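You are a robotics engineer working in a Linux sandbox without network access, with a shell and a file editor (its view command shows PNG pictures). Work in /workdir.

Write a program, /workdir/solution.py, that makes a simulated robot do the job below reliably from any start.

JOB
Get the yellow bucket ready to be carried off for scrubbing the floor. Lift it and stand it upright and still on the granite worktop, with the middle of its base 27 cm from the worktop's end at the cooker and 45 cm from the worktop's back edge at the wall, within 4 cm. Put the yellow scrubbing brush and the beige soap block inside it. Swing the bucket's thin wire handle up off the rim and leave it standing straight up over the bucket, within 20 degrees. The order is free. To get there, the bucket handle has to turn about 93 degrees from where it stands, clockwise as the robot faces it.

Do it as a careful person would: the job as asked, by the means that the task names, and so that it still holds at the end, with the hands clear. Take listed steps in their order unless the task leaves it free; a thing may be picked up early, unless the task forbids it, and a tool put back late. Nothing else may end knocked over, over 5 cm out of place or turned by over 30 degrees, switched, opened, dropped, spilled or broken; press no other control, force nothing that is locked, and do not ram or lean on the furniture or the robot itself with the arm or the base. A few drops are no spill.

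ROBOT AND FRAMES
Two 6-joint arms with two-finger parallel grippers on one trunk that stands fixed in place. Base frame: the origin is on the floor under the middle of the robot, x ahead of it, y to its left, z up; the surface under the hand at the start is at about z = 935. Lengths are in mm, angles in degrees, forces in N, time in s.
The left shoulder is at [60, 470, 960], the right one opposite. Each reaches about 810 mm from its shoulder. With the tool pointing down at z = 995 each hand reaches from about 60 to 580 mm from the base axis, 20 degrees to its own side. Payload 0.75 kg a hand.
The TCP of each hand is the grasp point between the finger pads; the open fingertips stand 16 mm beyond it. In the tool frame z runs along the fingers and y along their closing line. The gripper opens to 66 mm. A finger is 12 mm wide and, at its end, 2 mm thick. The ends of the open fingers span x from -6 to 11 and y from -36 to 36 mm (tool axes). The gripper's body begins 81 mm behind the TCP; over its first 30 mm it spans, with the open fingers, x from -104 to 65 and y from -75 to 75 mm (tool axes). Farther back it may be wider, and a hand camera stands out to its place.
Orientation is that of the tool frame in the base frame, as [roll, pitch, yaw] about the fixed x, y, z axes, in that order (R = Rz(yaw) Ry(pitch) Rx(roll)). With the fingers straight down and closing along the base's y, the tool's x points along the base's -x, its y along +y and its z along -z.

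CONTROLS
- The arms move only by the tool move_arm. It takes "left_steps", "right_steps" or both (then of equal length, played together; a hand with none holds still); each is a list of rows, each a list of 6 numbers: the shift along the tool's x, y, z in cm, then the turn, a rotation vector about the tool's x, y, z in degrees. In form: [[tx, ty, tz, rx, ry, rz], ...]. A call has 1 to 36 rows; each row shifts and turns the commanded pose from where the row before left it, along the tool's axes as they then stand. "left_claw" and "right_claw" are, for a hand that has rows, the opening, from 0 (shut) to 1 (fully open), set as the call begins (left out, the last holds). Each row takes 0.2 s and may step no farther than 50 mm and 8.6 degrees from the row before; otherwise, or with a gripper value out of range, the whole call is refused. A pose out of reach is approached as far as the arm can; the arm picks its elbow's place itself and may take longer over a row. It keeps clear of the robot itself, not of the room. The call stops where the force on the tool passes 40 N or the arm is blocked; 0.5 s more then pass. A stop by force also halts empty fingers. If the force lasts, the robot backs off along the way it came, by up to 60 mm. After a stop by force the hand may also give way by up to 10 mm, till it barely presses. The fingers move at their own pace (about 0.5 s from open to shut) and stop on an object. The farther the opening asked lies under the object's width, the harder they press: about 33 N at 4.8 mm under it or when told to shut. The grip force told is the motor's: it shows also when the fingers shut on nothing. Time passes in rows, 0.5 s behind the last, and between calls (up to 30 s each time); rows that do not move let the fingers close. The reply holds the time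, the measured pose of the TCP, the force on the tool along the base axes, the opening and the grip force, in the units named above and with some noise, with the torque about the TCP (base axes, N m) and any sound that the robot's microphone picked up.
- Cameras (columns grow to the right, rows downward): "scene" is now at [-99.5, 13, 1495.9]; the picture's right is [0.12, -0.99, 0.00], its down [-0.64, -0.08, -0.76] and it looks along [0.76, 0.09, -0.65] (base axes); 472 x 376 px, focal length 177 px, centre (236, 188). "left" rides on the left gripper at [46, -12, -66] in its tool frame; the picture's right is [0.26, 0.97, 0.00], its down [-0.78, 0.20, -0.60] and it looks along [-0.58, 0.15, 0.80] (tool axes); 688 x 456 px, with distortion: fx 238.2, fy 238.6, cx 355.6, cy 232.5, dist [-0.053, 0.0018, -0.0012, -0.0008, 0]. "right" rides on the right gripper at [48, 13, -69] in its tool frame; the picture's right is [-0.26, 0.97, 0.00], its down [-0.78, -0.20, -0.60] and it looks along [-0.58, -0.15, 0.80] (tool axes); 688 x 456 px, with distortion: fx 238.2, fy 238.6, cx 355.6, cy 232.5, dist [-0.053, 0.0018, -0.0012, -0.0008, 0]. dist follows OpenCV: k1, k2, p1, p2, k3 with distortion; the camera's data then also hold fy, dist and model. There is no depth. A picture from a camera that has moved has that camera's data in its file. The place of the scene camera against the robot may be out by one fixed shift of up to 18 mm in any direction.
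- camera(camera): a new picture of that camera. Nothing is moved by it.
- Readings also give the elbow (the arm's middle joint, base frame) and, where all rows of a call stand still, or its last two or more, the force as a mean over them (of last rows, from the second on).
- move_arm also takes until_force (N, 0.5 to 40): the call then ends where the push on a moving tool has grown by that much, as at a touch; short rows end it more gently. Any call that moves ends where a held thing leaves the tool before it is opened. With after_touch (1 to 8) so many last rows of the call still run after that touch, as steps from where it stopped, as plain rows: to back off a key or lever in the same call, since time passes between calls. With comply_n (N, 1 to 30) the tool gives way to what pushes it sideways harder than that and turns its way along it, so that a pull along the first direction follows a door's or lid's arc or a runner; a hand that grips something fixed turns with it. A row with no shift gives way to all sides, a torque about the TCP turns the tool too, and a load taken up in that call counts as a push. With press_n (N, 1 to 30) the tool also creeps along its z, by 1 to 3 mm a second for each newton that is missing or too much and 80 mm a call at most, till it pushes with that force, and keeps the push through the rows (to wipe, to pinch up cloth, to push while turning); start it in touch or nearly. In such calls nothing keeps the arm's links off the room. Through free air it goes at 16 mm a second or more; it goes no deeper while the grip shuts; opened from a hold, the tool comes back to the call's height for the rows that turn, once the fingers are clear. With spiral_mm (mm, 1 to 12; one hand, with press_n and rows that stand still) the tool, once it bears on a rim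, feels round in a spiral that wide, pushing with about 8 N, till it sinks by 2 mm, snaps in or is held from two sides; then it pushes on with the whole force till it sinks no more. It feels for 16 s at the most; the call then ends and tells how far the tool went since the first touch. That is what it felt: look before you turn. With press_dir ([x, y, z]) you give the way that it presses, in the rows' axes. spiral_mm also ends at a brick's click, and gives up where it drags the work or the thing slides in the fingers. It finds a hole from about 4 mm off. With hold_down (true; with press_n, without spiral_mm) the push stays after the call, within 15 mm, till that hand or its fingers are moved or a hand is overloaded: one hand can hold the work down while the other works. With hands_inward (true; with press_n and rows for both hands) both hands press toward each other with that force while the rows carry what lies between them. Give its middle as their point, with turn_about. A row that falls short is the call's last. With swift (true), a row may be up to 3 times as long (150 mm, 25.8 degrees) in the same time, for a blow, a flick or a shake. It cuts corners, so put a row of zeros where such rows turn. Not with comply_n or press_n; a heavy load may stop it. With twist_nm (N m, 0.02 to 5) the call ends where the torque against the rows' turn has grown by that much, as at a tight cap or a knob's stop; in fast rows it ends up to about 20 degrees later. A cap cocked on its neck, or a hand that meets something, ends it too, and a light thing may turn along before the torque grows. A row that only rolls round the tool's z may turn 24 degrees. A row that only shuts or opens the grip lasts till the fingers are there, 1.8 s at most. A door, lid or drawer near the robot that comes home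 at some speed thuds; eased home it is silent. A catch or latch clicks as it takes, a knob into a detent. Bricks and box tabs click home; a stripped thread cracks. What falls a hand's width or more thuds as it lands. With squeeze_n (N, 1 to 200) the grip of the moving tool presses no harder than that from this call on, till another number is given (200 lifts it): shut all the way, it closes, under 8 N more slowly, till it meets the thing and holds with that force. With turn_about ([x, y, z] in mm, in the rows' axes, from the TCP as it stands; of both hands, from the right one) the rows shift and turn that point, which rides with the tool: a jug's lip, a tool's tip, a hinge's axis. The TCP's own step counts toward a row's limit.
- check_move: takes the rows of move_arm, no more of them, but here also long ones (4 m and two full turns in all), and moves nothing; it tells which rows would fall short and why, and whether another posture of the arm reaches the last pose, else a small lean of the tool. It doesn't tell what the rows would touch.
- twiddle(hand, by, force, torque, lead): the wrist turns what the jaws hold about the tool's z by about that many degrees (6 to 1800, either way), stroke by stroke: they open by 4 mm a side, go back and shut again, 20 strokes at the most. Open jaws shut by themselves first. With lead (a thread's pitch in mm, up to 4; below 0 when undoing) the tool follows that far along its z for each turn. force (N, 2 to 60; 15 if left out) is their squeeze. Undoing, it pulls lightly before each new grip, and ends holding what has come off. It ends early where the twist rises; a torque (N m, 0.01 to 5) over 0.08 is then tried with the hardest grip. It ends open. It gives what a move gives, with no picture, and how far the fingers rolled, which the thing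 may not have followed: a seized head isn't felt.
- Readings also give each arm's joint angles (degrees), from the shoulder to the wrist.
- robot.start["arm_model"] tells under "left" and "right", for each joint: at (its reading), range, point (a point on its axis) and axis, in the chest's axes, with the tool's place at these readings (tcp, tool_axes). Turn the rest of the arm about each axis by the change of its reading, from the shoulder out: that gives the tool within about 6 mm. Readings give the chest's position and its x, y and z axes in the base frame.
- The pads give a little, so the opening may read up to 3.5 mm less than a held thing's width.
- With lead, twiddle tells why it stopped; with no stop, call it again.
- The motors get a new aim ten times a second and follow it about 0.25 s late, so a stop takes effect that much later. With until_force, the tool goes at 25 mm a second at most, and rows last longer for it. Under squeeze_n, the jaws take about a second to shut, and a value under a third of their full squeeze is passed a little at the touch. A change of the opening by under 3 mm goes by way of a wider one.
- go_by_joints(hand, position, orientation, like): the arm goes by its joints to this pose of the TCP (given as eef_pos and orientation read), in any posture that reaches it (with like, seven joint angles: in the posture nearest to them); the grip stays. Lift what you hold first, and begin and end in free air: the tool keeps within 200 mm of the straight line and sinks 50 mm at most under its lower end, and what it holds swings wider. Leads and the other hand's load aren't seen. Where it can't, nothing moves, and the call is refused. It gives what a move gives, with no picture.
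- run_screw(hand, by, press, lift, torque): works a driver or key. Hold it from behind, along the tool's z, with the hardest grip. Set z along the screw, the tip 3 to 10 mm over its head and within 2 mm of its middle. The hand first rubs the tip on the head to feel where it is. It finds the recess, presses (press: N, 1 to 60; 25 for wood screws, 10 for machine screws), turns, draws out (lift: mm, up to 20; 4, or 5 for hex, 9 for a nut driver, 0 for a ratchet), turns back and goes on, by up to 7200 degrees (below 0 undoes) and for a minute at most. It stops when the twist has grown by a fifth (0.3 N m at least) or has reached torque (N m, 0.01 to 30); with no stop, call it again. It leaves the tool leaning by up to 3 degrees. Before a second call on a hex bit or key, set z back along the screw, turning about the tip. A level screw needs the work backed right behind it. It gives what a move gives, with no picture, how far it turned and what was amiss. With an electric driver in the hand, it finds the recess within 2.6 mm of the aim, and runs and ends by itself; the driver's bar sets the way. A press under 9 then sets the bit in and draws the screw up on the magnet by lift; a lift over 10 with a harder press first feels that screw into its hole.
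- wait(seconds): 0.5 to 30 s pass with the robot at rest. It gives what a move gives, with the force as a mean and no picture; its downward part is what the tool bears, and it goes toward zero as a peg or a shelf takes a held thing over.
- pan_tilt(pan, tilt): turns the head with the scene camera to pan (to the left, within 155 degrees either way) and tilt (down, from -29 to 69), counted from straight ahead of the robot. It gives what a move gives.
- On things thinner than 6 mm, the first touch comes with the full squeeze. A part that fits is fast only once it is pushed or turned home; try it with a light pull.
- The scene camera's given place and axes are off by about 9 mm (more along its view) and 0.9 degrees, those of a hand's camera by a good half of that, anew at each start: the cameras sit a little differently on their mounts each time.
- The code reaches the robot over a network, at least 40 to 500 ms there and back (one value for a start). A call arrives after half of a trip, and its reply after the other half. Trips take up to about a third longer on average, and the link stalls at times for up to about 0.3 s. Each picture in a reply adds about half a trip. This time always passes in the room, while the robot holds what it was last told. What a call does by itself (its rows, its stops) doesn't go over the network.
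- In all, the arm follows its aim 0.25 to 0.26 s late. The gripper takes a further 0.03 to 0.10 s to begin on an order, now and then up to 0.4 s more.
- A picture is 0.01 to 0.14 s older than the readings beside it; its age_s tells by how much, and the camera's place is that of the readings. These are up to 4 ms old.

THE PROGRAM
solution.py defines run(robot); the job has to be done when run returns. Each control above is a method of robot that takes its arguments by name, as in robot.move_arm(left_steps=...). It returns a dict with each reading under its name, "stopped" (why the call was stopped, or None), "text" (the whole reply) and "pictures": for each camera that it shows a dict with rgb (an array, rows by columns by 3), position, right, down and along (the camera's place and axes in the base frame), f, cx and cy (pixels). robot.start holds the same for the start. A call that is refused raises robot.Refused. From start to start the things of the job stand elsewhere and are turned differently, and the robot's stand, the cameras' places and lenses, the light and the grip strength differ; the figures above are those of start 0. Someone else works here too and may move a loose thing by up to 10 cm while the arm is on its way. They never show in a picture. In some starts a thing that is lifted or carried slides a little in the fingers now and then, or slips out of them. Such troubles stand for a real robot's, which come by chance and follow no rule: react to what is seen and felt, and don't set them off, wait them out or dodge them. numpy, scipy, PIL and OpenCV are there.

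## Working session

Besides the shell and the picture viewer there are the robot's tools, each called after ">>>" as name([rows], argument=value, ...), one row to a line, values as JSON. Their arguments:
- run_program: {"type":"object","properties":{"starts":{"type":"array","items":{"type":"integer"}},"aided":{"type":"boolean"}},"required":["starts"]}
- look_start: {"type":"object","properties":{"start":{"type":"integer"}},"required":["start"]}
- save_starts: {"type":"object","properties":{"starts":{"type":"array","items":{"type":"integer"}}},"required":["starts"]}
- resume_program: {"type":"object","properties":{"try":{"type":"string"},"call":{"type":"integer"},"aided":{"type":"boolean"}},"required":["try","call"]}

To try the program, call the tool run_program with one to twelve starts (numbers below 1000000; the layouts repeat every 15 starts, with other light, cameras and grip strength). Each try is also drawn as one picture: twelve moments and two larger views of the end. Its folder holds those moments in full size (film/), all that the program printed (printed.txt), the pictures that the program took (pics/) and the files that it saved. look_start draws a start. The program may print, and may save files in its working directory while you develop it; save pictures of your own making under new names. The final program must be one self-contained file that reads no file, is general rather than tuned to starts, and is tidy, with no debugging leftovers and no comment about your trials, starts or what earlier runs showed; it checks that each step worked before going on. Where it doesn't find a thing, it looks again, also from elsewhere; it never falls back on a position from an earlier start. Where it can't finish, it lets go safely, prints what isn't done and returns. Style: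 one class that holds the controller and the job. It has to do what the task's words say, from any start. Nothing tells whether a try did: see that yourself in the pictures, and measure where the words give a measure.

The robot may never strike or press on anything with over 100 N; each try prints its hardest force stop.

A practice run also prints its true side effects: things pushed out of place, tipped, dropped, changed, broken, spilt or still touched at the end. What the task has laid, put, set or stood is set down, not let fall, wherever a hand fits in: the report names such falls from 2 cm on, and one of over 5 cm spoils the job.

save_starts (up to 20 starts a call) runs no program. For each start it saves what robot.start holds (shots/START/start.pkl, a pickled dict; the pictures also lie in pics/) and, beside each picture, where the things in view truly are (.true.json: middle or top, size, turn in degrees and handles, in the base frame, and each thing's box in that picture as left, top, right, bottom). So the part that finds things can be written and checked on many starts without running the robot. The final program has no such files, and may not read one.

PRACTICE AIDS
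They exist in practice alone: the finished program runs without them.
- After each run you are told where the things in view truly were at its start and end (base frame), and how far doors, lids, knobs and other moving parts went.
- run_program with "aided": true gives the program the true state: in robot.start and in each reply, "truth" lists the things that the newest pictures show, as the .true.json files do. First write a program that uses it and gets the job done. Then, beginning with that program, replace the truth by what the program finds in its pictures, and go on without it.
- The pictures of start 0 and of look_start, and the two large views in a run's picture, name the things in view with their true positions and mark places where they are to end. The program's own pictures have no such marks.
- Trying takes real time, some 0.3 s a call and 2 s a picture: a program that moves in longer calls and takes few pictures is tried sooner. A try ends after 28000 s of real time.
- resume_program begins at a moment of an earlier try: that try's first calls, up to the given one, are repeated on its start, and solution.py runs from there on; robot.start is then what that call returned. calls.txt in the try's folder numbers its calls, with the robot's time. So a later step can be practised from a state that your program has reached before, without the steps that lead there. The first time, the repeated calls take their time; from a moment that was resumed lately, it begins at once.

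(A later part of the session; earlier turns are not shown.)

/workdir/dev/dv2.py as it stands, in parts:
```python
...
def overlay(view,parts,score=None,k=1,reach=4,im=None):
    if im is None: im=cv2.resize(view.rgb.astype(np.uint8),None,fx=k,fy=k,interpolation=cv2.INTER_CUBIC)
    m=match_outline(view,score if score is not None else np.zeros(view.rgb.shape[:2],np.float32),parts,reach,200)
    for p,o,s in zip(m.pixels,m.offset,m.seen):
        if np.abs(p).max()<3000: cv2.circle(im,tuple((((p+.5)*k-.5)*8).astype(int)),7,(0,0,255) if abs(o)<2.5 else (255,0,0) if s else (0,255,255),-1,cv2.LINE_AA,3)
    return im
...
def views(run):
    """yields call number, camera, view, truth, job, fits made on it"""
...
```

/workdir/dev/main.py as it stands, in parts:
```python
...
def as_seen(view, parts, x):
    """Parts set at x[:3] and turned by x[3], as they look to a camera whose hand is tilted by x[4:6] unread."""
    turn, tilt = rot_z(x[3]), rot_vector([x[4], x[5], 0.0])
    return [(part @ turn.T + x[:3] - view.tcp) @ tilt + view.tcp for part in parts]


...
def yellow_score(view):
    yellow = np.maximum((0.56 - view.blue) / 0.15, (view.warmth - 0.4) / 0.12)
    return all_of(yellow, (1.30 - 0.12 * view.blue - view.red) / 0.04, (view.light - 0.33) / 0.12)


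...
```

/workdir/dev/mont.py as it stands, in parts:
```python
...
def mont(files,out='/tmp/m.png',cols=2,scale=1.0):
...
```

```bash
cd /workdir/dev; sed -n 800,1200p main.py; cat harness.py; cat build.sh; cat ed.py; cat tr.sh; cat res.py
```

```text
    def unfitness(self, spot):
        """How badly a spot suits the loading: too far for the left arm, or too near the things to be picked."""
        near = sum(max(215.0 - apart(spot, thing.x), 0.0) ** 2 for thing in self.outside if thing.x is not None)
        return max(apart(spot, SHOULDER["left"]) - 490.0, 0.0) ** 2 / 900.0 + near / 400.0

    def loading_spot(self):
        spots = [np.array([self.front + x, y, TABLE]) for x in (100.0, 120.0, 140.0) for y in self.goal[1] + np.arange(-60.0, 200.0, 5.0)]
        return min(spots, key=lambda spot: self.unfitness(spot) + apart(spot, SHOULDER["right"]) / 200.0)

    @staticmethod
    def handle_astray(spot, side):
        return abs(wrap(side - azimuth_of(SHOULDER["left"][:2] - spot[:2])))

    def is_staged(self, centre, side, spot):
        return self.unfitness(centre) < self.unfitness(spot) + 2.0 and self.handle_astray(centre, side) < 65.0

    def rim_grasps(self):
        """The grasps on the rim that a hand can make, each with how awkward it is."""
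        centre, (handle, doubt) = self.bucket.x, self.handle_side()
        body = hand_points(56.0)
        body = body[body[:, 2] < -70.0]
        grasps = []
        for hand, side, lean, flip in itertools.product(SHOULDER, range(0, 360, 10), (-56, -50, -40, -25, 0, 25, 40, 50, 56), (-1, 1)):
            off, pose = abs(wrap(side - handle)), rim_pose(centre, side, lean, flip)
            poses = [backed(pose, 90.0), pose, raised(rim_pose(centre, side, lean, flip, DROOP), LIFT)]
            if off > 30.0 + doubt and ease(hand, *poses) > 4.0 and self.gaps(hand, poses, body).min() > 0.0:
                awkward = (lean / 40.0) ** 4 + 2.0 * (off < 105.0 + doubt) + 2.0 * (abs(off - 90.0) < 15.0) + (off > 160.0)
                grasps.append((awkward, hand, (side, lean, flip)))
        return grasps

    def plan_rim_carry(self, spot, grasps, margin):
        """The hand, its grasp, the turn and the way that bring the bucket nearest to how it is to stand."""
        centre, handle = self.bucket.x[:3], self.handle_side()[0]
        places = [spot] + [np.array([self.front + 100.0, y, TABLE]) for y in np.arange(spot[1], self.goal[1] - 140.0, -30.0)[:5]]
        ends = [(abs(turn) / 40.0 + max(self.handle_astray(place, handle + turn) - 30.0, 0.0) / 6.0 + apart(place, spot) / 8.0
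                 + 6.0 * (not self.is_staged(place, handle + turn, spot)), at_height(place - self.surveyed, 0.0), turn)
                for place in places for turn in range(-120, 121, 10)]
        for (_, hand, grasp), (_, shift, turn) in sorted(itertools.product(grasps, ends), key=lambda pair: pair[0][0] + pair[1][0]):
            def pose_at(share):
                return self.levelled(hand, rim_pose(centre + shift * share, grasp[0] + turn * share, *grasp[1:], DROOP))

            if ease(hand, raised(pose_at(1.0), LIFT)) > margin:
                way = [pose_at(share) for share in np.linspace(0.0, 1.0, 9)]
                if ease(hand, *[raised(pose, LIFT) for pose in way], way[-1], backed(way[-1], 60.0)) > margin:
                    return hand, grasp, turn, way
        raise Trouble("no hand can carry the bucket by its rim")

    def carry_by_rim(self):
        spot = self.loading_spot()
        hand, grasp, _, _ = self.plan_rim_carry(spot, self.rim_grasps(), 4.0)
        try:
            self.close_in(hand, self.bucket, lambda: rim_pose(self.bucket.x, *grasp), (90.0, 50.0), 56.0)
            if abs(wrap(grasp[0] - self.handle_side()[0])) < 25.0:
                raise Trouble("the handle's grip lies where the rim was to be taken")
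            _, _, turn, way = self.plan_rim_carry(spot, [(0.0, hand, grasp)], -4.0)
            pose = self.levelled(hand, rim_pose(self.bucket.x, *grasp))
            self.move(hand, backed(pose, 50.0), pose, step=12.0, within=3.0)
            if self.pinch(hand) < 2.0:
                raise Trouble("the fingers missed the rim")
            self.carry(hand, way)
            self.note_turn(turn)
        finally:
            self.release(hand, 56.0)
            self.back_off(hand, 70.0, 20.0)

    def carry(self, hand, way):
        """Lifts the bucket a little, takes it over the poses of the way and sets it down, also if that is cut short."""
        try:
            self.move(hand, raised(way[0], LIFT), step=10.0)
            self.move(hand, *[raised(pose, LIFT) for pose in way], step=15.0, turn=4.0)
        finally:
            if self.opening(hand) > 2.0:
                self.move(hand, (at_height(self.meant[hand][0], way[0][0][2] - 3.0), self.meant[hand][1]), step=6.0)

    # Loading the bucket

    @staticmethod
    def grasp_pose(thing, heading, lean, sideways):
        heading += wrap(thing.x[3] - heading, 180.0)
        axes = tool(heading, lean, sideways)
        return thing.x[:3] + UP * thing.grasp - way_to(heading) * 8.0 * math.sin(math.radians(lean)), axes

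    def plan_pick(self, thing):
        points, plans = hand_points(FULLY_OPEN), []
        for style in itertools.product(thing.x[3] + np.array([0.0, 180.0]), range(0, 46, 5), range(-40, 41, 5)):
            pose = self.grasp_pose(thing, *style)
            poses = [backed(pose, 80.0), raised(pose, 50.0), pose]
            margin = ease("left", *poses)
            if margin > 2.0:
                gap = self.gaps("left", poses, points[points[:, 2] < 0.0], ignore=thing).min()
                cost = abs(style[1] - 15.0) * 0.2 + abs(style[2]) * thing.sideways - min(margin, 10.0) * 0.6 - min(gap, 20.0) * 0.5
                plans += [(cost, *style)] * int(gap > 0.0)
        if not plans:
            raise Awkward(f"the hand cannot get at the {thing.name}")
        return min(plans)[1:]

    def lookout(self, spot):
        """A pose in which the left hand's fingers, and so its camera, point at a spot from a little way off, or None."""
        heading = azimuth_of(spot[:2] - SHOULDER["left"][:2])
        for back, lean in itertools.product((150.0, 190.0, 230.0, 300.0), range(15, 70, 5)):
            pose = backed((at_height(spot, TABLE + 40.0), tool(heading, lean)), back)
            if ease("left", pose) > 5.0 and self.gaps("left", [pose], hand_points(FULLY_OPEN))[0] > 25.0:
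                return pose
        return None

    def seek(self, thing):
        """Finds a thing with the left hand's camera: where the head saw it, else all over the worktop."""
        spots = [np.array([self.front + x, self.goal[1] + y]) for y in (300.0, 150.0, 450.0, 0.0) for x in (300.0, 130.0)]
        for spot in spots if thing.x is None else [thing.x[:2]] + spots:
            pose = self.lookout(spot)
            if pose is not None:
                self.travel("left", pose, FULLY_OPEN)
                view = self.look("left")
                guesses = self.search(view, thing, spot - 150.0, spot + 150.0)
                found = self.fit(view, thing, [np.r_[guess[:4], self.tilt["left"]] for guess in guesses])
                if found is not None and found.quality > 0.6:
                    thing.x, self.tilt["left"] = found.x, found.x[4:]
                    return
        raise Trouble(f"the {thing.name} is not to be found")

    def pick(self, thing):
        """Takes hold of a thing. Returns the hand's lean forwards and sideways."""
        self.seek(thing)
        style = self.plan_pick(thing)
        try:
            self.close_in("left", thing, lambda: self.grasp_pose(thing, *style), (80.0, 35.0, 0.0), FULLY_OPEN)
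            if abs(self.pinch("left") - thing.width + 2.0) > 7.0:
                raise Trouble(f"the fingers missed the {thing.name}")
        except Trouble:
            self.release("left", FULLY_OPEN)
            self.back_off("left", 80.0)
            raise
        p, axes = self.grasp_pose(thing, *style)
        self.load = [(part @ rot_z(thing.x[3]).T + thing.x[:3] - p) @ axes for part in thing.parts + [thing.feet] if len(part)]
        self.held, thing.taken_at = thing, self.meant["left"]
        return style[1:]

    def plan_way_in(self, thing, lean, sideways):
        """Poses from over the rim down to where the held thing rests on the floor or on what is there already."""
        centre = self.bucket.x
        ahead = azimuth_of(centre[:2] - SHOULDER["left"][:2])
        held, points = np.vstack(self.load), hand_points(min(thing.width + 15.0, FULLY_OPEN))

        def best_pose(height, tip_below, rolls):
            options = []
            for tip, roll in itertools.product(range(tip_below - 20, tip_below + 21, 5), rolls):
                axes = tool(ahead, lean + tip, sideways * roll)
                turned = held @ axes.T
                middle = np.r_[(turned.min(0) + turned.max(0))[:2] / 2, turned[:, 2].min()]
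                for forward, left in itertools.product(range(-24, 25, 4), (-8, 0, 8)):
                    pose = centre[:3] + height * UP - middle + rot_z(ahead) @ [forward, left, 0.0], axes
                    margin = ease("left", pose)
                    if margin > 2.0:
                        room = gap_in_bucket(centre, arm_points("left", pose, points)), gap_in_bucket(centre, turned + pose[0])
                        cost = abs(tip - tip_below) * 0.3 + (1.0 - roll) * abs(sideways) * 0.1 + math.hypot(forward, left) * 0.03
                        options.append((cost - min(room[0], 16.0) - min(room[1], 14.0) * 1.5 - min(margin, 8.0), tip, roll, pose))
            if not options:
                raise Awkward("the hand cannot reach into the bucket")
            return min(options, key=lambda option: option[0])[1:]

        way, tip, rolls = [], 0, (1.0, 0.5, 0.0)
        for height in np.linspace(FLOOR + (8.0 if thing is self.soap else 36.0), RIM + 35.0, 7):
            tip, roll, pose = best_pose(height, tip, rolls)
            way, rolls = [pose] + way, (roll,)
        return way

    def look_into_bucket(self):
        ahead = azimuth_of(self.bucket.x[:2] - SHOULDER["left"][:2])
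        self.travel("left", (at_height(self.bucket.x, TABLE + RIM + 60.0) - 60.0 * way_to(ahead), tool(ahead, 30.0)), FULLY_OPEN)
        self.look_closer("left", self.bucket)

    def lower_in(self, thing, style):
        way = [self.levelled("left", pose) for pose in self.plan_way_in(thing, *style)]
        self.travel("left", way[0])
        if self.follow_bucket() > 12.0:
            raise Trouble("the bucket has been moved")
        try:
            self.move("left", *way[:2], step=15.0, turn=4.0, within=4.0)
            self.move("left", *way[2:], step=10.0, turn=4.0)
            if self.opening("left") < 3.0:
                raise Trouble(f"the {thing.name} has slipped out")
            self.let_go(thing.width + 15.0)
            self.outside.remove(thing)
        finally:
            above = [pose for pose in way[:0:-1] if pose[0][2] > self.meant["left"][0][2]]
            self.move("left", *above, way[0], step=20.0, turn=5.0)

    def let_go(self, opening):
        self.release("left", opening)
        self.load, self.held = [], None

    def stow(self, thing):
        self.look_into_bucket()
        tilt = self.tilt["left"]
        style = self.pick(thing)
        self.tilt["left"] = tilt
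        self.move("left", raised(thing.taken_at, 50.0), step=12.0)
        self.lower_in(thing, style)

    def clear_hand(self):
        """Lays back a thing whose stowing was cut short, or notes where it went if it has slipped out."""
        thing = self.held
        if self.pinch("left") > 3.0:
            self.travel("left", raised(thing.taken_at, 50.0))
            self.move("left", thing.taken_at, step=8.0)
        elif apart(self.meant["left"][0], self.bucket.x) < 80.0:
            self.outside.remove(thing)
        self.let_go(FULLY_OPEN)
        self.back_off("left", 80.0)

    # The handle

    def glide(self, poses, **options):
        self.move("left", *[self.levelled("left", pose) for pose in poses], **options)

    def plan_swing(self):
        plans = []
        for style in itertools.product(range(-35, 36, 5), (-1, 1)):
            way = hook_poses(self.bucket.x, style) + arc_poses(self.bucket.x, style)
            margin = min(ease("left", backed(way[0], 80.0), *way), self.plan_haul(style)[0])
            plans += [(abs(style[0]) / 5.0 - min(margin, 12.0), style)] * int(margin > 1.0)
        if not plans:
            raise Awkward("the hand cannot get under the handle")
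        return min(plans)[1]

    def plan_haul(self, style):
        """The ease of the hand that carries the bucket to the goal by its handle, and the bucket's shift and turn."""
        plans = []
        for turn in range(-81, 82, 9):
            change = np.r_[self.goal - self.surveyed, turn, 0.0, 0.0]
            way = [handle_pose(self.bucket.x + share * change, style, 0.0) for share in np.linspace(0.0, 1.0, 5)]
            leaning = handle_pose(self.bucket.x + change, style, HANDLE_PINCHED)
            plans.append((ease("left", *[raised(pose, LIFT) for pose in way], leaning, backed(leaning, 60.0)), change))
        return max(plans, key=lambda plan: min(plan[0], 12.0) - abs(plan[1][3]) / 10.0)

    def fit_grip(self):
        """Corrects the bucket's place and turn by the resting handle's grip, white against the wall."""
        view, grip = self.look("left"), grip_parts(HANDLE_AT_REST)
        score = white_score(view) * view.free * covered(view, as_seen(view, self.bucket.parts, self.bucket.x), 0)
        found = fit_outline(view, score, lambda x: as_seen(view, grip, x), self.bucket.x, [3, 3, 4, 8, 0.01, 0.01], (24, 14, 8, 4))
        if found.quality < 0.4:
            raise Trouble("the handle's grip is not where it was")
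        self.bucket.x = found.x

    def hook_handle(self, style):
        """Lifts the resting handle on the lower finger till it leans."""
        self.close_in("left", self.bucket, lambda: hook_poses(self.bucket.x, style)[0], (80.0, 40.0, 0.0), FULLY_OPEN)
        self.fit_grip()
        way = hook_poses(self.bucket.x, style)
        self.glide(way[:2], step=5.0, within=2.0)
        self.handle_up = True
        self.glide(way[2:], step=7.0)

    def retake_handle(self, style):
        self.close_in("left", self.bucket, lambda: handle_pose(self.bucket.x, style, 0.0), (110.0, 70.0), FULLY_OPEN)
        self.glide([handle_pose(self.bucket.x, style, 0.0)], step=7.0, within=2.0)
        self.lean_handle(style)

    def pinch_grip(self, force):
        if abs(self.pinch("left", force) - 2.0 * GRIP_RADIUS - 1.5) > 5.0:
            raise Trouble("the fingers do not hold the handle's grip")

    def lean_handle(self, style):
        """Lets the handle lean on the lower finger, so that the bucket stands free."""
        self.pinch_grip(GENTLY)
        self.glide(arc_poses(self.bucket.x, style)[::-1], step=7.0)
        self.release("left", FULLY_OPEN)
        self.glide(hook_poses(self.bucket.x, style)[-1:], step=5.0)

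    def stand_handle(self, style):
        """Sets the leaning handle upright, held so gently that its grip turns between the fingers."""
        if self.look_closer("left", self.bucket) > 30.0:
            raise Trouble("the bucket has been moved")
        way = arc_poses(self.bucket.x, style)
        self.glide(way[:1], step=5.0, within=2.0)
        self.pinch_grip(GENTLY)
        self.glide(way[1:], step=7.0)

    def haul(self, style):
        """Carries the bucket to the goal by its standing handle."""
        change = self.plan_haul(style)[1]
        way = [handle_pose(self.bucket.x + share * change, style, 0.0) for share in np.linspace(0.0, 1.0, 5)]
        self.pinch_grip(FIRMLY)
        self.carry("left", [self.levelled("left", pose) for pose in way])
        self.note_turn(change[3])
        self.bucket.x[3] += change[3]
        self.follow_bucket()

    def finish(self):
        """Raises the handle, brings the bucket to the goal by it, and leaves it standing."""
        style = self.plan_swing()
        try:
            (self.retake_handle if self.handle_up else self.hook_handle)(style)
            self.stand_handle(style)
            for _ in range(3):
                self.follow_bucket()
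                if apart(self.surveyed, self.goal) < 0.35 * PLACE_TOLERANCE:
                    break
                self.haul(style)
                self.lean_handle(style)
                self.stand_handle(style)
            self.release("left", FULLY_OPEN)
            self.glide(arc_poses(self.bucket.x, style)[-2::-1], step=7.0)
        finally:
            self.release("left", FULLY_OPEN)
            self.back_off("left", 70.0)

    # The job

    def undone(self, share):
        """What is not done, judged with a share of the tolerance."""
        left = [f"the {thing.name} is not in the bucket" for thing in self.outside]
        if not self.handle_up:
            left.append("the handle does not stand upright")
        if self.goal is None or apart(self.surveyed, self.goal) > share * PLACE_TOLERANCE:
            left.append("the bucket is not at its place")
        return left

    def take_step(self):
        if len(self.outside) == 2 and not self.is_staged(self.bucket.x, self.bucket.x[3], self.loading_spot()):
            return self.carry_by_rim()
        try:
            if self.outside:
                self.stow(self.outside[0])
            else:
                self.finish()
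        except Awkward:
            self.take_stock()
            self.carry_by_rim()

    def take_stock(self):
        if self.held:
            self.clear_hand()
        self.go_home()
        self.survey()

    def work(self):
        self.look("scene")
        self.look("left")
        for steps_left in range(MOST_STEPS, -1, -1):
            try:
                self.take_stock()
                if not self.undone(0.6) or not steps_left:
                    break
                self.take_step()
            except (Trouble, self.robot.Refused) as trouble:
                print("Trying again:", trouble)
        print("Not done: " + "; ".join(self.undone(1.0)) if self.undone(1.0) else "The bucket stands ready.")


def run(robot):
    BucketJob(robot).work()


import pickle, traceback, re
RESUME=None
np.set_printoptions(precision=0, suppress=True, linewidth=200)
class Spy:
    def __init__(s,robot):
        s._r=robot; s.start=robot.start; s.Refused=robot.Refused; s.log=[('start',{},robot.start)]; s.truth={}; s._t(robot.start); s.n=0; s.out=[]; s.fits=[]
    def _t(s,rep):
        for t in rep.get('truth') or []: s.truth[t['name']]=t
    def __getattr__(s,n):
        f=getattr(s._r,n)
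        def g(**k):
            rep=f(**k); s.n+=1; s._t(rep); s.log.append((n,k,rep))
            if n=='move_arm':
                h='left' if 'left_steps' in k else 'right'
                s.say(f"{h[0]}{len(k[h+'_steps'])} {np.array(rep[h+'_eef_pos'])} e={np.array(rep[h+'_eef_pos'])-s.job.meant[h][0]} w={rep[h+'_gripper_width']} {(rep['stopped'] or '')[:70]}{s.changes()}")
            return rep
        return g
    def state(s):
        ex=''; T=s.truth
        for n,k in (('bucket','B'),('soap block','S'),('scrubbing brush','R')):
            if n in T: ex+=f" {k}{[int(v) for v in T[n]['centre']]}y{T[n]['yaw']:.0f}t{T[n]['tilt']:.0f}".replace(', ',',')
        if 'bucket handle' in T: ex+=f" H{T['bucket handle']['now']:.0f}"
        return ex
    def changes(s):
        now=s.state().split(); old=s.__dict__.get('old',[]); s.old=now; return ' '.join(w for w in now if w not in old)
    def say(s,t): s.out.append(re.sub(r'\.(?=[ \]])|np.float64|array','',re.sub(r' +',' ',f"#{s.n} {t}")).replace('[ ','['))
class Traced(BucketJob):
    def fit(s,view,thing,guesses):
        r=super().fit(view,thing,guesses); t=s.robot.truth.get({'soap':'soap block','brush':'scrubbing brush'}.get(thing.name,thing.name))
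        if r is not None: s.robot.fits.append((s.robot.n,thing.name,r.x.copy(),view.eye,view.tcp))
        if r is None: s.robot.say(f"fit {thing.name} none")
        elif t: s.robot.say(f"fit {thing.name} {'hand' if view.by_hand else 'scene'} q{r.quality:.2f} err={r.x[:3]-[*t['centre'][:2],949]} yaw {wrap(r.x[3]-t['yaw']+90*(thing is s.bucket),180 if thing is s.soap else 360):.0f} tilt {r.x[4:]}")
        else: s.robot.say(f"fit {thing.name} q{r.quality:.2f} {r.x}")
        return r
for _n in [n for n in vars(BucketJob) if n.startswith('plan_') or n in ('carry_by_rim','stow','finish','stand_handle','haul','lean_handle','clear_hand','survey','fit_grip')]:
    def _w(n):
        def f(s,*a,**k):
            if not n.startswith('plan_') and n not in ('survey','fit_grip'): s.robot.say(f"{n} {[getattr(v,'name',v) for v in a]}")
            try: r=getattr(BucketJob,n)(s,*a,**k)
            except Trouble as t: s.robot.say(f"TROUBLE in {n}: {t}"); raise
            if n.startswith('plan_') and n not in ('plan_way_in','plan_haul'): s.robot.say(f"{n} -> "+re.sub(r'(\.\d)\d+',r'\1',str(r[:3])))
            if n=='survey': s.robot.say(f"goal {s.goal[:2]} bucket {s.bucket.x[:2]} handle {np.array(s.handle_side())} up {s.handle_up}")
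            if n=='fit_grip': s.robot.say(f"grip -> {s.bucket.x}")
            return r
        return f
    setattr(Traced,_n,_w(_n))
def run(robot):
    robot=Spy(robot); robot.job=Traced(robot)
    try:
        if RESUME:
            j=robot.job; j.home=RESUME['home']; j.told=RESUME['told']; j.meant=dict(j.home); j.outside=[t for t in j.outside if t.name in RESUME['outside']]
            j.votes=np.maximum(-(wrap(AROUND-RESUME['side'])/5)**2,-30)
        robot.job.work()
    except Exception: robot.say(traceback.format_exc()); print(traceback.format_exc()[-600:])
    finally:
        robot.say(f"mounts {[(m.x,round(float(m.quality),2)) for m in robot.job.mount.values()]}")
        pickle.dump(robot.log,open('log.pkl','wb')); pickle.dump(robot.fits,open('fits.pkl','wb')); open('trace.txt','w').write('\n'.join(robot.out)+'\n')
        print(robot.state())
cd /workdir/dev; if [ "$1" = final ]; then cp main.py ../solution.py; else cat main.py harness.py > ../solution.py; fi; python -m py_compile ../solution.py
s=open('/workdir/dev/main.py').read()
def rep(a,b):
    global s
    assert s.count(a)>=1,a
    s=s.replace(a,b)
def cut(a,b,new):
    global s
    i=s.index(a); j=s.index(b,i); s=s[:i]+new+s[j:]
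def save(): open('/workdir/dev/main.py','w').write(s)
# tr.sh run first last : condensed trace
cut -c1-${4:-140} /workdir/runs/$1*/trace.txt | grep -v "^#[0-9]* [lr][0-9]* .*w=[0-9.]* $" | grep -v "fit .* scene q" | uniq | sed -n "$2,$3p"
# res.py RUN CALL outside... : solution.py for resuming at a call where both arms are at home
exec(open('dv2.py').read())
run,call=sys.argv[1],int(sys.argv[2])
L=pickle.load(open(glob.glob(f'/workdir/runs/{run}*')[0]+'/log.pkl','rb')); j=BucketJob(Fake(L[0][2])); home=dict(j.home); told=dict(j.told); T={}
for name,k,rep in L[:call+1]:
    for t in rep.get('truth') or []: T[t['name']]=t
    if name=='move_arm':
        h='left' if 'left_steps' in k else 'right'; p,r=told[h]
        for row in k[h+'_steps']: p=p+r@np.array(row[:3])*10; r=r@rot_vector(row[3:])
        j.reading=rep; told[h]=j.pose(h) if rep['stopped'] else (p,r)
f=lambda d:'{'+','.join(f"'{h}':(np.array({v[0].tolist()}),np.array({v[1].tolist()}))" for h,v in d.items())+'}'
R=f"RESUME=dict(home={f(home)},told={f(told)},outside={sys.argv[3:]},side={T['bucket']['yaw']-90})"
open('../solution.py','w').write(open('main.py').read()+open('harness.py').read().replace('RESUME=None',R)); print(told['left'][0],T['bucket'])
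```

```bash
cd /workdir/dev; ls ../runs | tail -12; for r in ../runs/016*; do echo $r; done; grep -n "stand_handle\|finish\|TROUBLE\|haul\|lean_handle" ../runs/016*9*/trace.txt | head -20
```

```text
012_start3
012_start9
013_start2
013_start3
013_start4
013_start9
014_start0
015_start2
016_start1
016_start3
016_start4
016_start9
../runs/016_start1
../runs/016_start3
../runs/016_start4
../runs/016_start9
82:#60 TROUBLE in stow: the brush has been moved
101:#73 TROUBLE in stow: the brush has been moved
121:#87 TROUBLE in stow: the brush has been moved
157:#115 finish []
169:#125 stand_handle [(0, 1)]
175:#130 haul [(0, 1)]
177:#131 TROUBLE in haul: the fingers do not hold the handle's grip
180:#133 TROUBLE in finish: the fingers do not hold the handle's grip
184:#135 finish []
196:#143 TROUBLE in finish: the bucket has been moved
200:#145 finish []
210:#152 lean_handle [(0, 1)]
212:#153 TROUBLE in lean_handle: the fingers do not hold the handle's grip
215:#155 TROUBLE in finish: the fingers do not hold the handle's grip
219:#157 finish []
231:#165 lean_handle [(0, 1)]
236:#169 stand_handle [(0, 1)]
243:#175 haul [(0, 1)]
245:#176 TROUBLE in haul: the fingers do not hold the handle's grip
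248:#178 TROUBLE in finish: the fingers do not hold the handle's grip
```

```bash
cd /workdir/dev; sed -n 60,250p ../runs/016_start9/trace.txt | cut -c1-150
```

```text
#44 l5 [441 295 1017] e=[0 -1 -4] w=52.0 S[441,294,1016]y-80t0
#45 l34 [421 101 1230] e=[0 -1 -1] w=52.0 S[420,101,1229]y-44t14
#46 fit bucket scene q0.86 err=[2 -0 0] yaw -1 tilt [-0 0]
#47 l4 [419 103 1184] e=[-0 -1 -2] w=52.0 S[417,103,1182]y-44t4
#48 l22 [439 82 985] e=[-0 -1 -5] w=52.0 S[437,81,983]y-43t7
#49 l4 [439 82 987] e=[-1 -1 -3] w=66.0 S[436,82,971]y-42t0
#50 l15 [421 100 1232] e=[0 -2 1] w=66.0 
#51 l20 [303 469 1159] e=[3 -1 1] w=66.0 
#52 fit bucket scene q0.90 err=[3 0 0] yaw -0 tilt [-0 0]
#52 fit brush scene q0.95 err=[-2 -3 -0] yaw 3 tilt [0 -0]
#52 goal [507 51] bucket [437 83] handle [158 3] up False
#52 stow ['brush']
#53 l20 [395 124 1220] e=[0 -3 -1] w=66.0 
#54 fit bucket hand q0.83 err=[4 1 -0] yaw 1 tilt [-3 1]
#55 l20 [598 332 1131] e=[1 1 6] w=66.0 
#56 fit brush hand q0.87 err=[2 -1 -3] yaw -2 tilt [-3 -0]
#56 plan_pick -> ((366.0), 35, 0)
#57 l7 [612 306 1088] e=[1 -1 1] w=66.0 R[733,332,991]y-173t0
#58 fit brush none
#58 fit brush hand q0.84 err=[4 -4 -1] yaw -1 tilt [-3 -0]
#59 l4 [612 306 1088] e=[1 -1 1] w=66.0 
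#60 l7 [568 297 1154] e=[2 -1 2] w=66.0 
#60 TROUBLE in stow: the brush has been moved
#61 l15 [305 468 1159] e=[5 -3 1] w=66.0 
#62 fit bucket scene q0.91 err=[3 0 0] yaw 0 tilt [-0 0]
#62 fit brush scene q0.95 err=[-1 -2 -0] yaw 4 tilt [0 -0]
#62 goal [507 51] bucket [437 83] handle [158 2] up False
#62 stow ['brush']
#63 l20 [394 125 1220] e=[-1 -1 -1] w=66.0 
#64 fit bucket hand q0.84 err=[4 2 -0] yaw 2 tilt [-3 0]
#65 l19 [649 346 1116] e=[1 -1 4] w=66.0 
#66 fit brush hand q0.81 err=[-1 -2 -1] yaw -2 tilt [-3 -0]
#66 plan_pick -> ((365.4), 45, -20)
#67 l8 [668 339 1078] e=[-0 -1 -0] w=66.0 
#68 fit brush hand q0.81 err=[2 -5 -5] yaw -3 tilt [-3 -1]
#69 l5 [706 330 1049] e=[2 -1 5] w=66.0 
#70 l2 [706 330 1045] e=[1 -1 1] w=66.0 
#71 fit brush hand q0.63 err=[1 -5 -4] yaw -3 tilt [-4 -1]
#71 fit brush hand q0.73 err=[-53 -9 -3] yaw 175 tilt [-3 -1]
#72 l4 [705 331 1045] e=[1 -0 1] w=66.0 
#73 l7 [648 343 1099] e=[1 -1 0] w=66.0 
#73 TROUBLE in stow: the brush has been moved
#74 l15 [305 469 1159] e=[4 -1 1] w=66.0 
#75 fit bucket scene q0.91 err=[3 0 0] yaw 1 tilt [-0 0]
#75 fit brush scene q0.95 err=[-3 -2 -0] yaw 4 tilt [0 -0]
#75 goal [507 53] bucket [437 83] handle [158 2] up False
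#75 stow ['brush']
#76 l20 [394 124 1222] e=[-1 -2 1] w=66.0 
#77 fit bucket hand q0.84 err=[4 2 -0] yaw 1 tilt [-3 0]
#78 l19 [646 347 1114] e=[-1 -1 2] w=66.0 
#79 fit brush hand q0.81 err=[-1 -2 -1] yaw -2 tilt [-3 -0]
#79 plan_pick -> ((365.3), 45, -20)
#80 l8 [668 339 1079] e=[-1 -2 1] w=66.0 
#81 fit brush hand q0.81 err=[2 -5 -5] yaw -3 tilt [-3 -1]
#82 l5 [704 331 1049] e=[0 -1 5] w=66.0 
#83 l2 [706 332 1048] e=[2 -0 4] w=66.0 
#84 l2 [705 333 1043] e=[1 1 -1] w=66.0 
#85 fit brush hand q0.61 err=[1 -5 -4] yaw -3 tilt [-3 -1]
#85 fit brush hand q0.70 err=[-85 -10 -0] yaw -4 tilt [-3 -1]
#86 l4 [705 334 1044] e=[1 2 -1] w=66.0 
#87 l7 [648 345 1094] e=[1 1 -4] w=66.0 
#87 TROUBLE in stow: the brush has been moved
#88 l15 [304 470 1159] e=[4 -1 1] w=66.0 
#89 fit bucket scene q0.91 err=[3 0 0] yaw 1 tilt [-0 0]
#89 fit brush scene q0.95 err=[-2 -2 -0] yaw 4 tilt [0 -0]
#89 goal [507 53] bucket [437 83] handle [158 2] up False
#89 stow ['brush']
#90 l20 [392 124 1222] e=[-3 -2 1] w=66.0 
#91 fit bucket hand q0.85 err=[4 1 -0] yaw 1 tilt [-3 0]
#92 l19 [646 346 1116] e=[0 -1 4] w=66.0 
#93 fit brush hand q0.75 err=[-1 -2 -1] yaw -2 tilt [-3 -0]
#93 plan_pick -> ((365.2), 45, -20)
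#94 l8 [669 340 1078] e=[0 -1 0] w=66.0 
#95 fit brush hand q0.79 err=[2 -5 -5] yaw -3 tilt [-3 -1]
#96 l4 [704 331 1049] e=[-1 -1 5] w=66.0 
#97 l2 [706 332 1046] e=[1 1 2] w=66.0 
#98 l2 [705 332 1042] e=[0 0 -2] w=66.0 
#99 l2 [705 332 1042] e=[0 0 -3] w=66.0 
#100 fit brush hand q0.65 err=[1 -6 -5] yaw -3 tilt [-4 -1]
#100 fit brush hand q0.72 err=[-97 -12 -1] yaw -2 tilt [-3 -1]
#101 l4 [731 325 1021] e=[2 -1 1] w=66.0 
#102 l2 [731 325 1021] e=[2 -1 1] w=66.0 
#103 l2 [729 327 1017] e=[1 1 -3] w=66.0 
#104 l2 [728 327 1020] e=[-0 1 0] w=66.0 
#105 fit brush hand q0.65 err=[-0 -5 -5] yaw -2 tilt [-4 -1]
#105 fit brush hand q0.69 err=[-80 -12 -4] yaw -2 tilt [-3 -1]
#106 l4 [728 326 1021] e=[-1 0 1] w=24.2 R[732,333,991]y-173t0
#107 l5 [728 326 1071] e=[-1 0 1] w=24.2 R[732,332,1041]y-174t0
#108 l25 [418 92 1276] e=[1 -1 0] w=24.2 R[422,96,1249]y135t10
#109 fit bucket scene q0.90 err=[2 0 0] yaw 1 tilt [-0 0]
#110 l3 [420 90 1244] e=[-0 -0 -2] w=24.2 R[423,95,1216]y134t11
#111 l19 [437 71 1084] e=[-0 -0 -6] w=24.2 R[435,81,1057]y133t22
#112 l4 [437 72 1084] e=[-0 0 -5] w=42.1 R[433,80,1032]y131t0
#113 l12 [414 92 1284] e=[-3 -1 8] w=42.1 
#114 l20 [303 471 1160] e=[2 1 2] w=42.1 
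#115 fit bucket scene q0.91 err=[3 0 0] yaw 1 tilt [-0 0]
#115 goal [508 51] bucket [437 83] handle [158 2] up False
#115 finish []
#115 plan_swing -> (0, 1)
#116 l28 [266 146 1212] e=[-1 -2 1] w=66.0 
#117 fit bucket hand q0.65 err=[4 -6 5] yaw 0 tilt [-3 2]
#118 l4 [296 131 1187] e=[0 -1 -1] w=66.0 
#119 fit bucket hand q0.72 err=[-1 -2 2] yaw 1 tilt [-3 3]
#120 l4 [320 125 1160] e=[-1 -1 -0] w=66.0 
#121 fit bucket hand q0.76 err=[-0 -5 2] yaw 2 tilt [-4 3]
#122 grip -> [431 83 957 155 -4 3]
#123 l7 [334 125 1170] e=[-2 -2 -1] w=66.0 
#124 l2 [336 125 1170] e=[-0 -2 -0] w=66.0 H92
#125 l13 [355 117 1237] e=[-1 -0 1] w=66.0 H56
#125 stand_handle [(0, 1)]
#126 fit bucket hand q0.73 err=[-1 -8 2] yaw 0 tilt [-5 3]
#127 l4 [364 105 1225] e=[0 -0 -1] w=66.0 H60
#128 l8 [363 102 1221] e=[-1 -3 -5] w=11.2 H47
#129 l18 [438 72 1260] e=[-2 -1 2] w=9.4 B[432,86,1055]y-116t0 R[431,83,1032]y128t0 H3
#130 fit bucket scene q0.94 err=[2 -0 -0] yaw 4 tilt [-0 -0]
#130 haul [(0, 1)]
#131 l4 [440 71 1260] e=[-0 -1 2] w=9.1 B[432,87,1055]y-116t0
#131 TROUBLE in haul: the fingers do not hold the handle's grip
#132 l4 [441 73 1260] e=[1 0 2] w=66.0 
#133 l6 [376 99 1267] e=[0 -0 -2] w=66.0 
#133 TROUBLE in finish: the fingers do not hold the handle's grip
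#134 l30 [304 472 1160] e=[4 1 2] w=66.0 
#135 fit bucket scene q0.93 err=[2 -1 0] yaw 4 tilt [-0 0]
#135 goal [507 51] bucket [434 86] handle [157 2] up True
#135 finish []
#135 plan_swing -> (0, 1)
#136 l34 [338 121 1280] e=[-3 -3 2] w=66.0 
#137 fit bucket hand q0.57 err=[-7 -2 2] yaw 3 tilt [-3 4]
#137 fit bucket hand q0.63 err=[-6 -9 3] yaw 4 tilt [-4 4]
#138 l4 [366 107 1274] e=[-2 -1 3] w=66.0 
#139 l2 [368 106 1272] e=[-0 -3 1] w=66.0 
#140 l2 [368 108 1270] e=[0 -0 -2] w=66.0 
#141 fit bucket none
#141 fit bucket hand q0.49 err=[36 -33 -3] yaw 3 tilt [-5 1]
#142 l4 [368 108 1270] e=[-0 -0 -2] w=66.0 
#143 l6 [306 135 1278] e=[1 0 -2] w=66.0 
#143 TROUBLE in finish: the bucket has been moved
#144 l34 [303 470 1161] e=[3 -1 3] w=66.0 
#145 fit bucket scene q0.93 err=[2 -1 0] yaw 4 tilt [-0 0]
#145 goal [507 51] bucket [434 86] handle [157 2] up True
#145 finish []
#145 plan_swing -> (0, 1)
#146 l35 [340 121 1283] e=[-2 -3 1] w=66.0 
#147 fit bucket hand q0.66 err=[-4 -6 3] yaw 4 tilt [-4 4]
#148 l4 [369 103 1274] e=[-2 -2 2] w=66.0 
#149 l2 [371 103 1271] e=[0 -2 -1] w=66.0 
#150 fit bucket hand q0.45 err=[-0 -7 1] yaw 2 tilt [-3 4]
#150 fit bucket hand q0.53 err=[37 -36 -3] yaw 3 tilt [-5 1]
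#151 l11 [438 75 1263] e=[-1 -2 1] w=66.0 
#152 l2 [440 76 1261] e=[1 -1 -1] w=66.0 
#152 lean_handle [(0, 1)]
#153 l8 [439 77 1260] e=[1 -1 -1] w=10.1 
#153 TROUBLE in lean_handle: the fingers do not hold the handle's grip
#154 l4 [439 77 1261] e=[0 -1 -1] w=66.0 
#155 l6 [378 103 1270] e=[3 -1 -1] w=66.0 
#155 TROUBLE in finish: the fingers do not hold the handle's grip
#156 l32 [303 469 1159] e=[2 -1 1] w=66.0 
#157 fit bucket scene q0.93 err=[2 -1 0] yaw 5 tilt [-0 0]
#157 goal [507 53] bucket [434 86] handle [157 2] up True
#157 finish []
#157 plan_swing -> (0, 1)
#158 l34 [338 122 1277] e=[-2 -3 1] w=66.0 
#159 fit bucket hand q0.57 err=[-7 -3 1] yaw 3 tilt [-3 4]
#159 fit bucket hand q0.60 err=[-6 -8 2] yaw 4 tilt [-4 4]
#160 l4 [367 105 1270] e=[-1 -2 -0] w=66.0 
#161 l2 [367 105 1270] e=[-0 -2 0] w=66.0 
#162 fit bucket hand q0.45 err=[-2 -4 1] yaw 3 tilt [-3 4]
#162 fit bucket hand q0.51 err=[36 -34 -3] yaw 3 tilt [-5 1]
#163 l11 [435 79 1263] e=[-2 -1 2] w=66.0 
#164 l2 [436 78 1262] e=[-1 -2 0] w=66.0 
#165 l2 [437 79 1260] e=[-0 -1 -1] w=66.0 
#165 lean_handle [(0, 1)]
#166 l8 [436 82 1261] e=[-1 2 0] w=10.9 H4
#167 l19 [362 113 1221] e=[2 0 -4] w=10.1 B[426,88,1055]y-112t0 R[425,85,1032]y132t0 H47
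#168 l4 [360 114 1222] e=[0 2 -3] w=65.8 H61
#169 l2 [355 116 1227] e=[1 1 -1] w=65.8 H59
#169 stand_handle [(0, 1)]
#170 fit bucket hand q0.72 err=[-2 -6 3] yaw 1 tilt [-5 3]
#171 l1 [356 112 1224] e=[1 1 -3] w=65.8 H60
#172 l2 [354 112 1226] e=[-1 0 -1] w=65.8 
#173 l8 [353 111 1227] e=[-1 0 1] w=12.5 B[425,88,1055]y-112t0 R[424,85,1032]y132t0 H45
#174 l18 [428 78 1261] e=[-2 -0 2] w=10.9 B[425,89,1055]y-113t0 R[424,85,1032]y131t0 H3
#175 fit bucket scene q0.94 err=[1 -1 0] yaw 1 tilt [-0 0]
#175 haul [(0, 1)]
#176 l4 [429 78 1261] e=[-1 -1 2] w=9.9 B[426,89,1055]y-113t0 R[425,85,1032]y131t0
#176 TROUBLE in haul: the fingers do not hold the handle's grip
#177 l4 [431 79 1261] e=[-0 0 2] w=66.0 
#178 l6 [366 105 1270] e=[-0 -0 1] w=66.0 
#178 TROUBLE in finish: the fingers do not hold the handle's grip
#179 l31 [301 470 1161] e=[1 -0 3] w=66.0 
#180 fit bucket scene q0.90 err=[2 -1 0] yaw 2 tilt [-0 0]
```

```bash
cd /workdir/dev; for r in ../runs/016* ../runs/015* ../runs/011*; do echo $r; awk '/stand_handle \[/{f=1} f&&/ l8 /{a=$0; getline; print substr(a,1,110); print "    " substr($0,1,150); f=0}' $r/trace.txt | sed -E 's/ [RS]\[[^ ]*//g' | head -16; done
```

```text
../runs/016_start1
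#76 l8 [328 86 1223] e=[-0 -2 -5] w=11.8 H48
    #77 l18 [398 45 1261] e=[-1 -0 1] w=9.5 B[397,60,1056]y-125t1 H4
#155 l8 [315 104 1225] e=[-0 2 -2] w=12.9 H49
    #156 l18 [386 61 1262] e=[-1 1 3] w=11.0 H7
../runs/016_start3
#99 l8 [400 168 1228] e=[0 2 -1] w=13.2 H48
    #100 l18 [430 94 1265] e=[-1 4 4] w=11.8 B[429,84,1055]y-159t0 H6
#113 l8 [455 143 1228] e=[-0 2 -1] w=13.0 H48
    #114 l18 [486 67 1266] e=[-2 3 5] w=11.5 H5
../runs/016_start4
#74 l8 [462 141 1224] e=[-0 0 1] w=13.2 H46
    #75 l18 [438 72 1255] e=[4 9 0] w=10.7 stopped in row 18 (left hand): the held thing left the tool; the commaB[436,67,1055]y157t0 
#96 l8 [471 165 1223] e=[2 -1 -1] w=12.8 H46
    #97 l18 [449 86 1258] e=[1 1 1] w=11.8 B[444,90,1055]y167t0 H3
#110 l8 [485 127 1224] e=[-1 2 0] w=12.9 B[490,46,1055]y-174t0 H46
    #111 l18 [492 44 1258] e=[-0 1 2] w=11.4 B[489,46,1055]y-174t0 H4
../runs/016_start9
#128 l8 [363 102 1221] e=[-1 -3 -5] w=11.2 H47
    #129 l18 [438 72 1260] e=[-2 -1 2] w=9.4 B[432,86,1055]y-116t0 H3
#173 l8 [353 111 1227] e=[-1 0 1] w=12.5 B[425,88,1055]y-112t0 H45
    #174 l18 [428 78 1261] e=[-2 -0 2] w=10.9 B[425,89,1055]y-113t0 H3
#233 l8 [352 112 1225] e=[-1 -2 -1] w=12.0 B[422,89,1055]y-111t0 H46
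    #234 l18 [428 82 1261] e=[-1 1 2] w=11.2 B[422,90,1055]y-111t0 H2
#254 l8 [348 116 1223] e=[0 -2 -3] w=11.4 H47
    #255 l18 [423 85 1260] e=[-1 -1 2] w=10.1 B[418,93,1055]y-111t0 H5
#286 l8 [326 127 1226] e=[0 -0 0] w=12.5 H47
    #287 l18 [403 95 1261] e=[1 0 3] w=10.4 B[398,100,1055]y-111t0 H5
#341 l8 [322 130 1230] e=[0 1 3] w=12.7 B[392,102,1055]y-110t0 H44
    #342 l18 [400 97 1262] e=[2 1 2] w=11.2 B[391,102,1055]y-109t0 H2
../runs/015_start2
#17 l8 [360 104 1218] e=[-0 2 1] w=13.4 H42
    #18 l18 [443 89 1248] e=[2 3 -2] w=12.9 B[438,84,1056]y-101t1 H2
#48 l8 [418 70 1220] e=[-1 0 0] w=13.1 B[489,56,1055]y-98t0 H41
    #49 l18 [502 53 1250] e=[1 -0 -3] w=12.9 B[493,51,1056]y-103t1 H0
../runs/011_start0
```

```bash
cd /workdir/dev; cat ../runs/01[1-6]*/trace.txt | grep "fit .* hand q" | sed -E 's/.*fit (\w+) hand q([0-9.]+) err=\[(-?[0-9]+) (-?[0-9]+) (-?[0-9]+)\].*/\1 \2 \3 \4 \5/' | python -c "
import sys,numpy as np
R=[l.split() for l in sys.stdin]
for n in ('bucket','soap','brush'):
    a=np.array([[float(v) for v in r[1:5]] for r in R if r[0]==n and len(r)==5]); e=np.hypot(a[:,1],a[:,2])
    print(n,len(a),'good q sorted',np.sort(a[e<22,0])[:25]); print('   bad',np.sort(a[e>=22,0]))
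"; grep -h -A1 "stand_handle \[" ../runs/01[1-6]*/trace.txt | grep fit | cut -c1-70
```

```text
bucket 280 good q sorted [0.45 0.45 0.45 0.45 0.47 0.47 0.47 0.48 0.49 0.49 0.49 0.49 0.49 0.49
 0.49 0.5  0.51 0.51 0.51 0.51 0.51 0.51 0.51 0.51 0.51]
   bad [0.46 0.47 0.47 0.47 0.49 0.49 0.49 0.49 0.51 0.51 0.51 0.51 0.53 0.53
 0.53 0.54 0.54 0.55 0.55 0.55 0.57]
soap 48 good q sorted [0.59 0.59 0.68 0.69 0.71 0.72 0.77 0.78 0.79 0.79 0.81 0.81 0.83 0.83
 0.83 0.84 0.84 0.85 0.87 0.87 0.87 0.88 0.88 0.88 0.88]
   bad []
brush 173 good q sorted [0.51 0.51 0.52 0.52 0.53 0.53 0.53 0.53 0.53 0.53 0.54 0.54 0.54 0.54
 0.54 0.54 0.55 0.55 0.55 0.57 0.57 0.58 0.58 0.58 0.58]
   bad [0.51 0.59 0.59 0.64 0.66 0.69 0.7  0.72 0.73 0.73 0.73 0.75 0.75 0.76
 0.78 0.78 0.79 0.79 0.92 0.93 0.94]
#15 fit bucket hand q0.76 err=[-1 1 -10] yaw 0 tilt [0 -6]
#28 fit bucket none
#46 fit bucket hand q0.62 err=[3 -1 -6] yaw 1 tilt [1 -7]
#73 fit bucket hand q0.79 err=[-4 -6 5] yaw 1 tilt [-3 3]
#151 fit bucket hand q0.65 err=[-6 4 3] yaw 1 tilt [-0 4]
#96 fit bucket hand q0.66 err=[-0 13 7] yaw -1 tilt [4 0]
#111 fit bucket hand q0.64 err=[-2 11 6] yaw 1 tilt [3 1]
#72 fit bucket hand q0.49 err=[0 4 -2] yaw 1 tilt [1 1]
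#94 fit bucket hand q0.52 err=[3 4 0] yaw 0 tilt [0 -0]
#108 fit bucket hand q0.66 err=[0 4 -1] yaw -3 tilt [1 1]
#126 fit bucket hand q0.73 err=[-1 -8 2] yaw 0 tilt [-5 3]
#170 fit bucket hand q0.72 err=[-2 -6 3] yaw 1 tilt [-5 3]
#231 fit bucket hand q0.80 err=[-0 -5 3] yaw -0 tilt [-4 3]
#252 fit bucket hand q0.71 err=[-2 -3 2] yaw 0 tilt [-4 3]
#284 fit bucket hand q0.66 err=[-3 -1 2] yaw -0 tilt [-4 3]
#336 fit bucket hand q0.80 err=[-1 -3 4] yaw -1 tilt [-4 3]
```

```bash
cd /workdir/dev; cat h2.py; cat dv2.py; cat k6.py; cat mont.py
```

```text
exec(open('dv2.py').read())
run,name,calls=sys.argv[1],sys.argv[2],[int(a) for a in sys.argv[3:]]
ims=[]
for n,c,v,T,j,F in views(run):
    if n in calls:
        th=getattr(j,name); x=F.get(name); sc=th.score(v)*v.free
        im=overlay(v,as_seen(v,th.parts,x),sc) if x is not None else v.rgb.astype(np.uint8)
        ims.append((im,np.dstack([((sc+1)*127).astype(np.uint8)]*3)))
    if n>=max(calls): break
mont([a[0][:340,130:580] for a in ims]+[a[1][:340,130:580] for a in ims],cols=len(ims))
exec(open('/workdir/dev/main.py').read())
import pickle, json, sys, glob
from PIL import Image
from mont import mont
np.set_printoptions(precision=1, suppress=True, linewidth=200)
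def overlay(view,parts,score=None,k=1,reach=4,im=None):
    if im is None: im=cv2.resize(view.rgb.astype(np.uint8),None,fx=k,fy=k,interpolation=cv2.INTER_CUBIC)
    m=match_outline(view,score if score is not None else np.zeros(view.rgb.shape[:2],np.float32),parts,reach,200)
    for p,o,s in zip(m.pixels,m.offset,m.seen):
        if np.abs(p).max()<3000: cv2.circle(im,tuple((((p+.5)*k-.5)*8).astype(int)),7,(0,0,255) if abs(o)<2.5 else (255,0,0) if s else (0,255,255),-1,cv2.LINE_AA,3)
    return im
class Fake:
    def __init__(s,start): s.start=start
    def camera(s,camera): return s.rep
def views(run):
    """yields call number, camera, view, truth, job, fits made on it"""
    d=glob.glob(f'/workdir/runs/{run}*')[0]
    L=pickle.load(open(d+'/log.pkl','rb')); F=pickle.load(open(d+'/fits.pkl','rb')); T={}
    j=BucketJob(Fake(L[0][2]))
    for n,(name,k,rep) in enumerate(L):
        if 'left_eef_pos' in rep: j.reading=rep; j.meant={h:j.pose(h) for h in SHOULDER}
        for t in rep.get('truth') or []: T[t['name']]=t
        if name=='camera':
            j.robot.rep=rep; yield n,k['camera'],j.look(k['camera']),dict(T),j,{f[1]:f[2] for f in F if f[0]==n}
def grip_parts_at(angle):
    c=np.vstack([ring(r,z,16) for r,z in ((5.5,-30),(7,-28.5),(7,28.5),(5.5,30))])[:,[0,2,1]]
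    return [(c+[0,0,HANDLE_RADIUS])@rot_y(angle).T+[0,0,PIVOT-TABLE]]
exec(open('dv2.py').read())
ims=[]
for n,c,v,T,j,F in views('015_start2'):
    if n in (15,28,46):
        b=T['bucket']; x=np.r_[b['centre'][:2],949,b['yaw']-90,0,-7]
        sc=yellow_score(v)*v.free
        f=fit_outline(v,sc,lambda x:as_seen(v,j.bucket.parts,x),x,j.bucket.spread,(40,20,10,5,3)); print(n,f.quality,f.x-np.r_[x[:4],0,0])
        ims+=[overlay(v,as_seen(v,j.bucket.parts,f.x),sc),np.dstack([((sc+1)*127).astype(np.uint8)]*3)]
mont(ims[0::2]+ims[1::2],cols=3,scale=0.8)
import sys
from PIL import Image, ImageDraw
def mont(files,out='/tmp/m.png',cols=2,scale=1.0):
    ims=[Image.open(f).convert('RGB') if isinstance(f,str) else Image.fromarray(f) for f in files]
    w=int(max(i.width for i in ims)*scale); h=int(max(i.height for i in ims)*scale)
    W=Image.new('RGB',(w*cols,h*((len(ims)+cols-1)//cols)))
    for k,(i,f) in enumerate(zip(ims,files)):
        i=i.resize((int(i.width*scale),int(i.height*scale)),Image.BICUBIC)
        if isinstance(f,str): ImageDraw.Draw(i).text((3,3),f.split('/')[-1],fill=(0,255,255))
        W.paste(i,((k%cols)*w,(k//cols)*h))
    W.save(out)
if __name__=='__main__':
    mont(sys.argv[3:],cols=int(sys.argv[1]),scale=float(sys.argv[2]))
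```

```bash
cd /workdir/dev; cat > k7.py <<'E'
exec(open('dv2.py').read())
ims=[]
run=sys.argv[1]; calls=[int(a) for a in sys.argv[2:]]
for n,c,v,T,j,F in views(run):
    if n in calls:
        b=T['bucket']; x=F.get('bucket',np.r_[b['centre'][:2],949,b['yaw']-90,0,0])
        sc=yellow_score(v)*v.free
        ims+=[overlay(v,as_seen(v,j.bucket.parts,x),sc),np.dstack([((sc+1)*127).astype(np.uint8)]*3)]
    if n>=max(calls): break
mont(ims[0::2]+ims[1::2],cols=len(calls),scale=0.8)
E
python k7.py 016_start4 72 94 108
```

```text
(no output)
```

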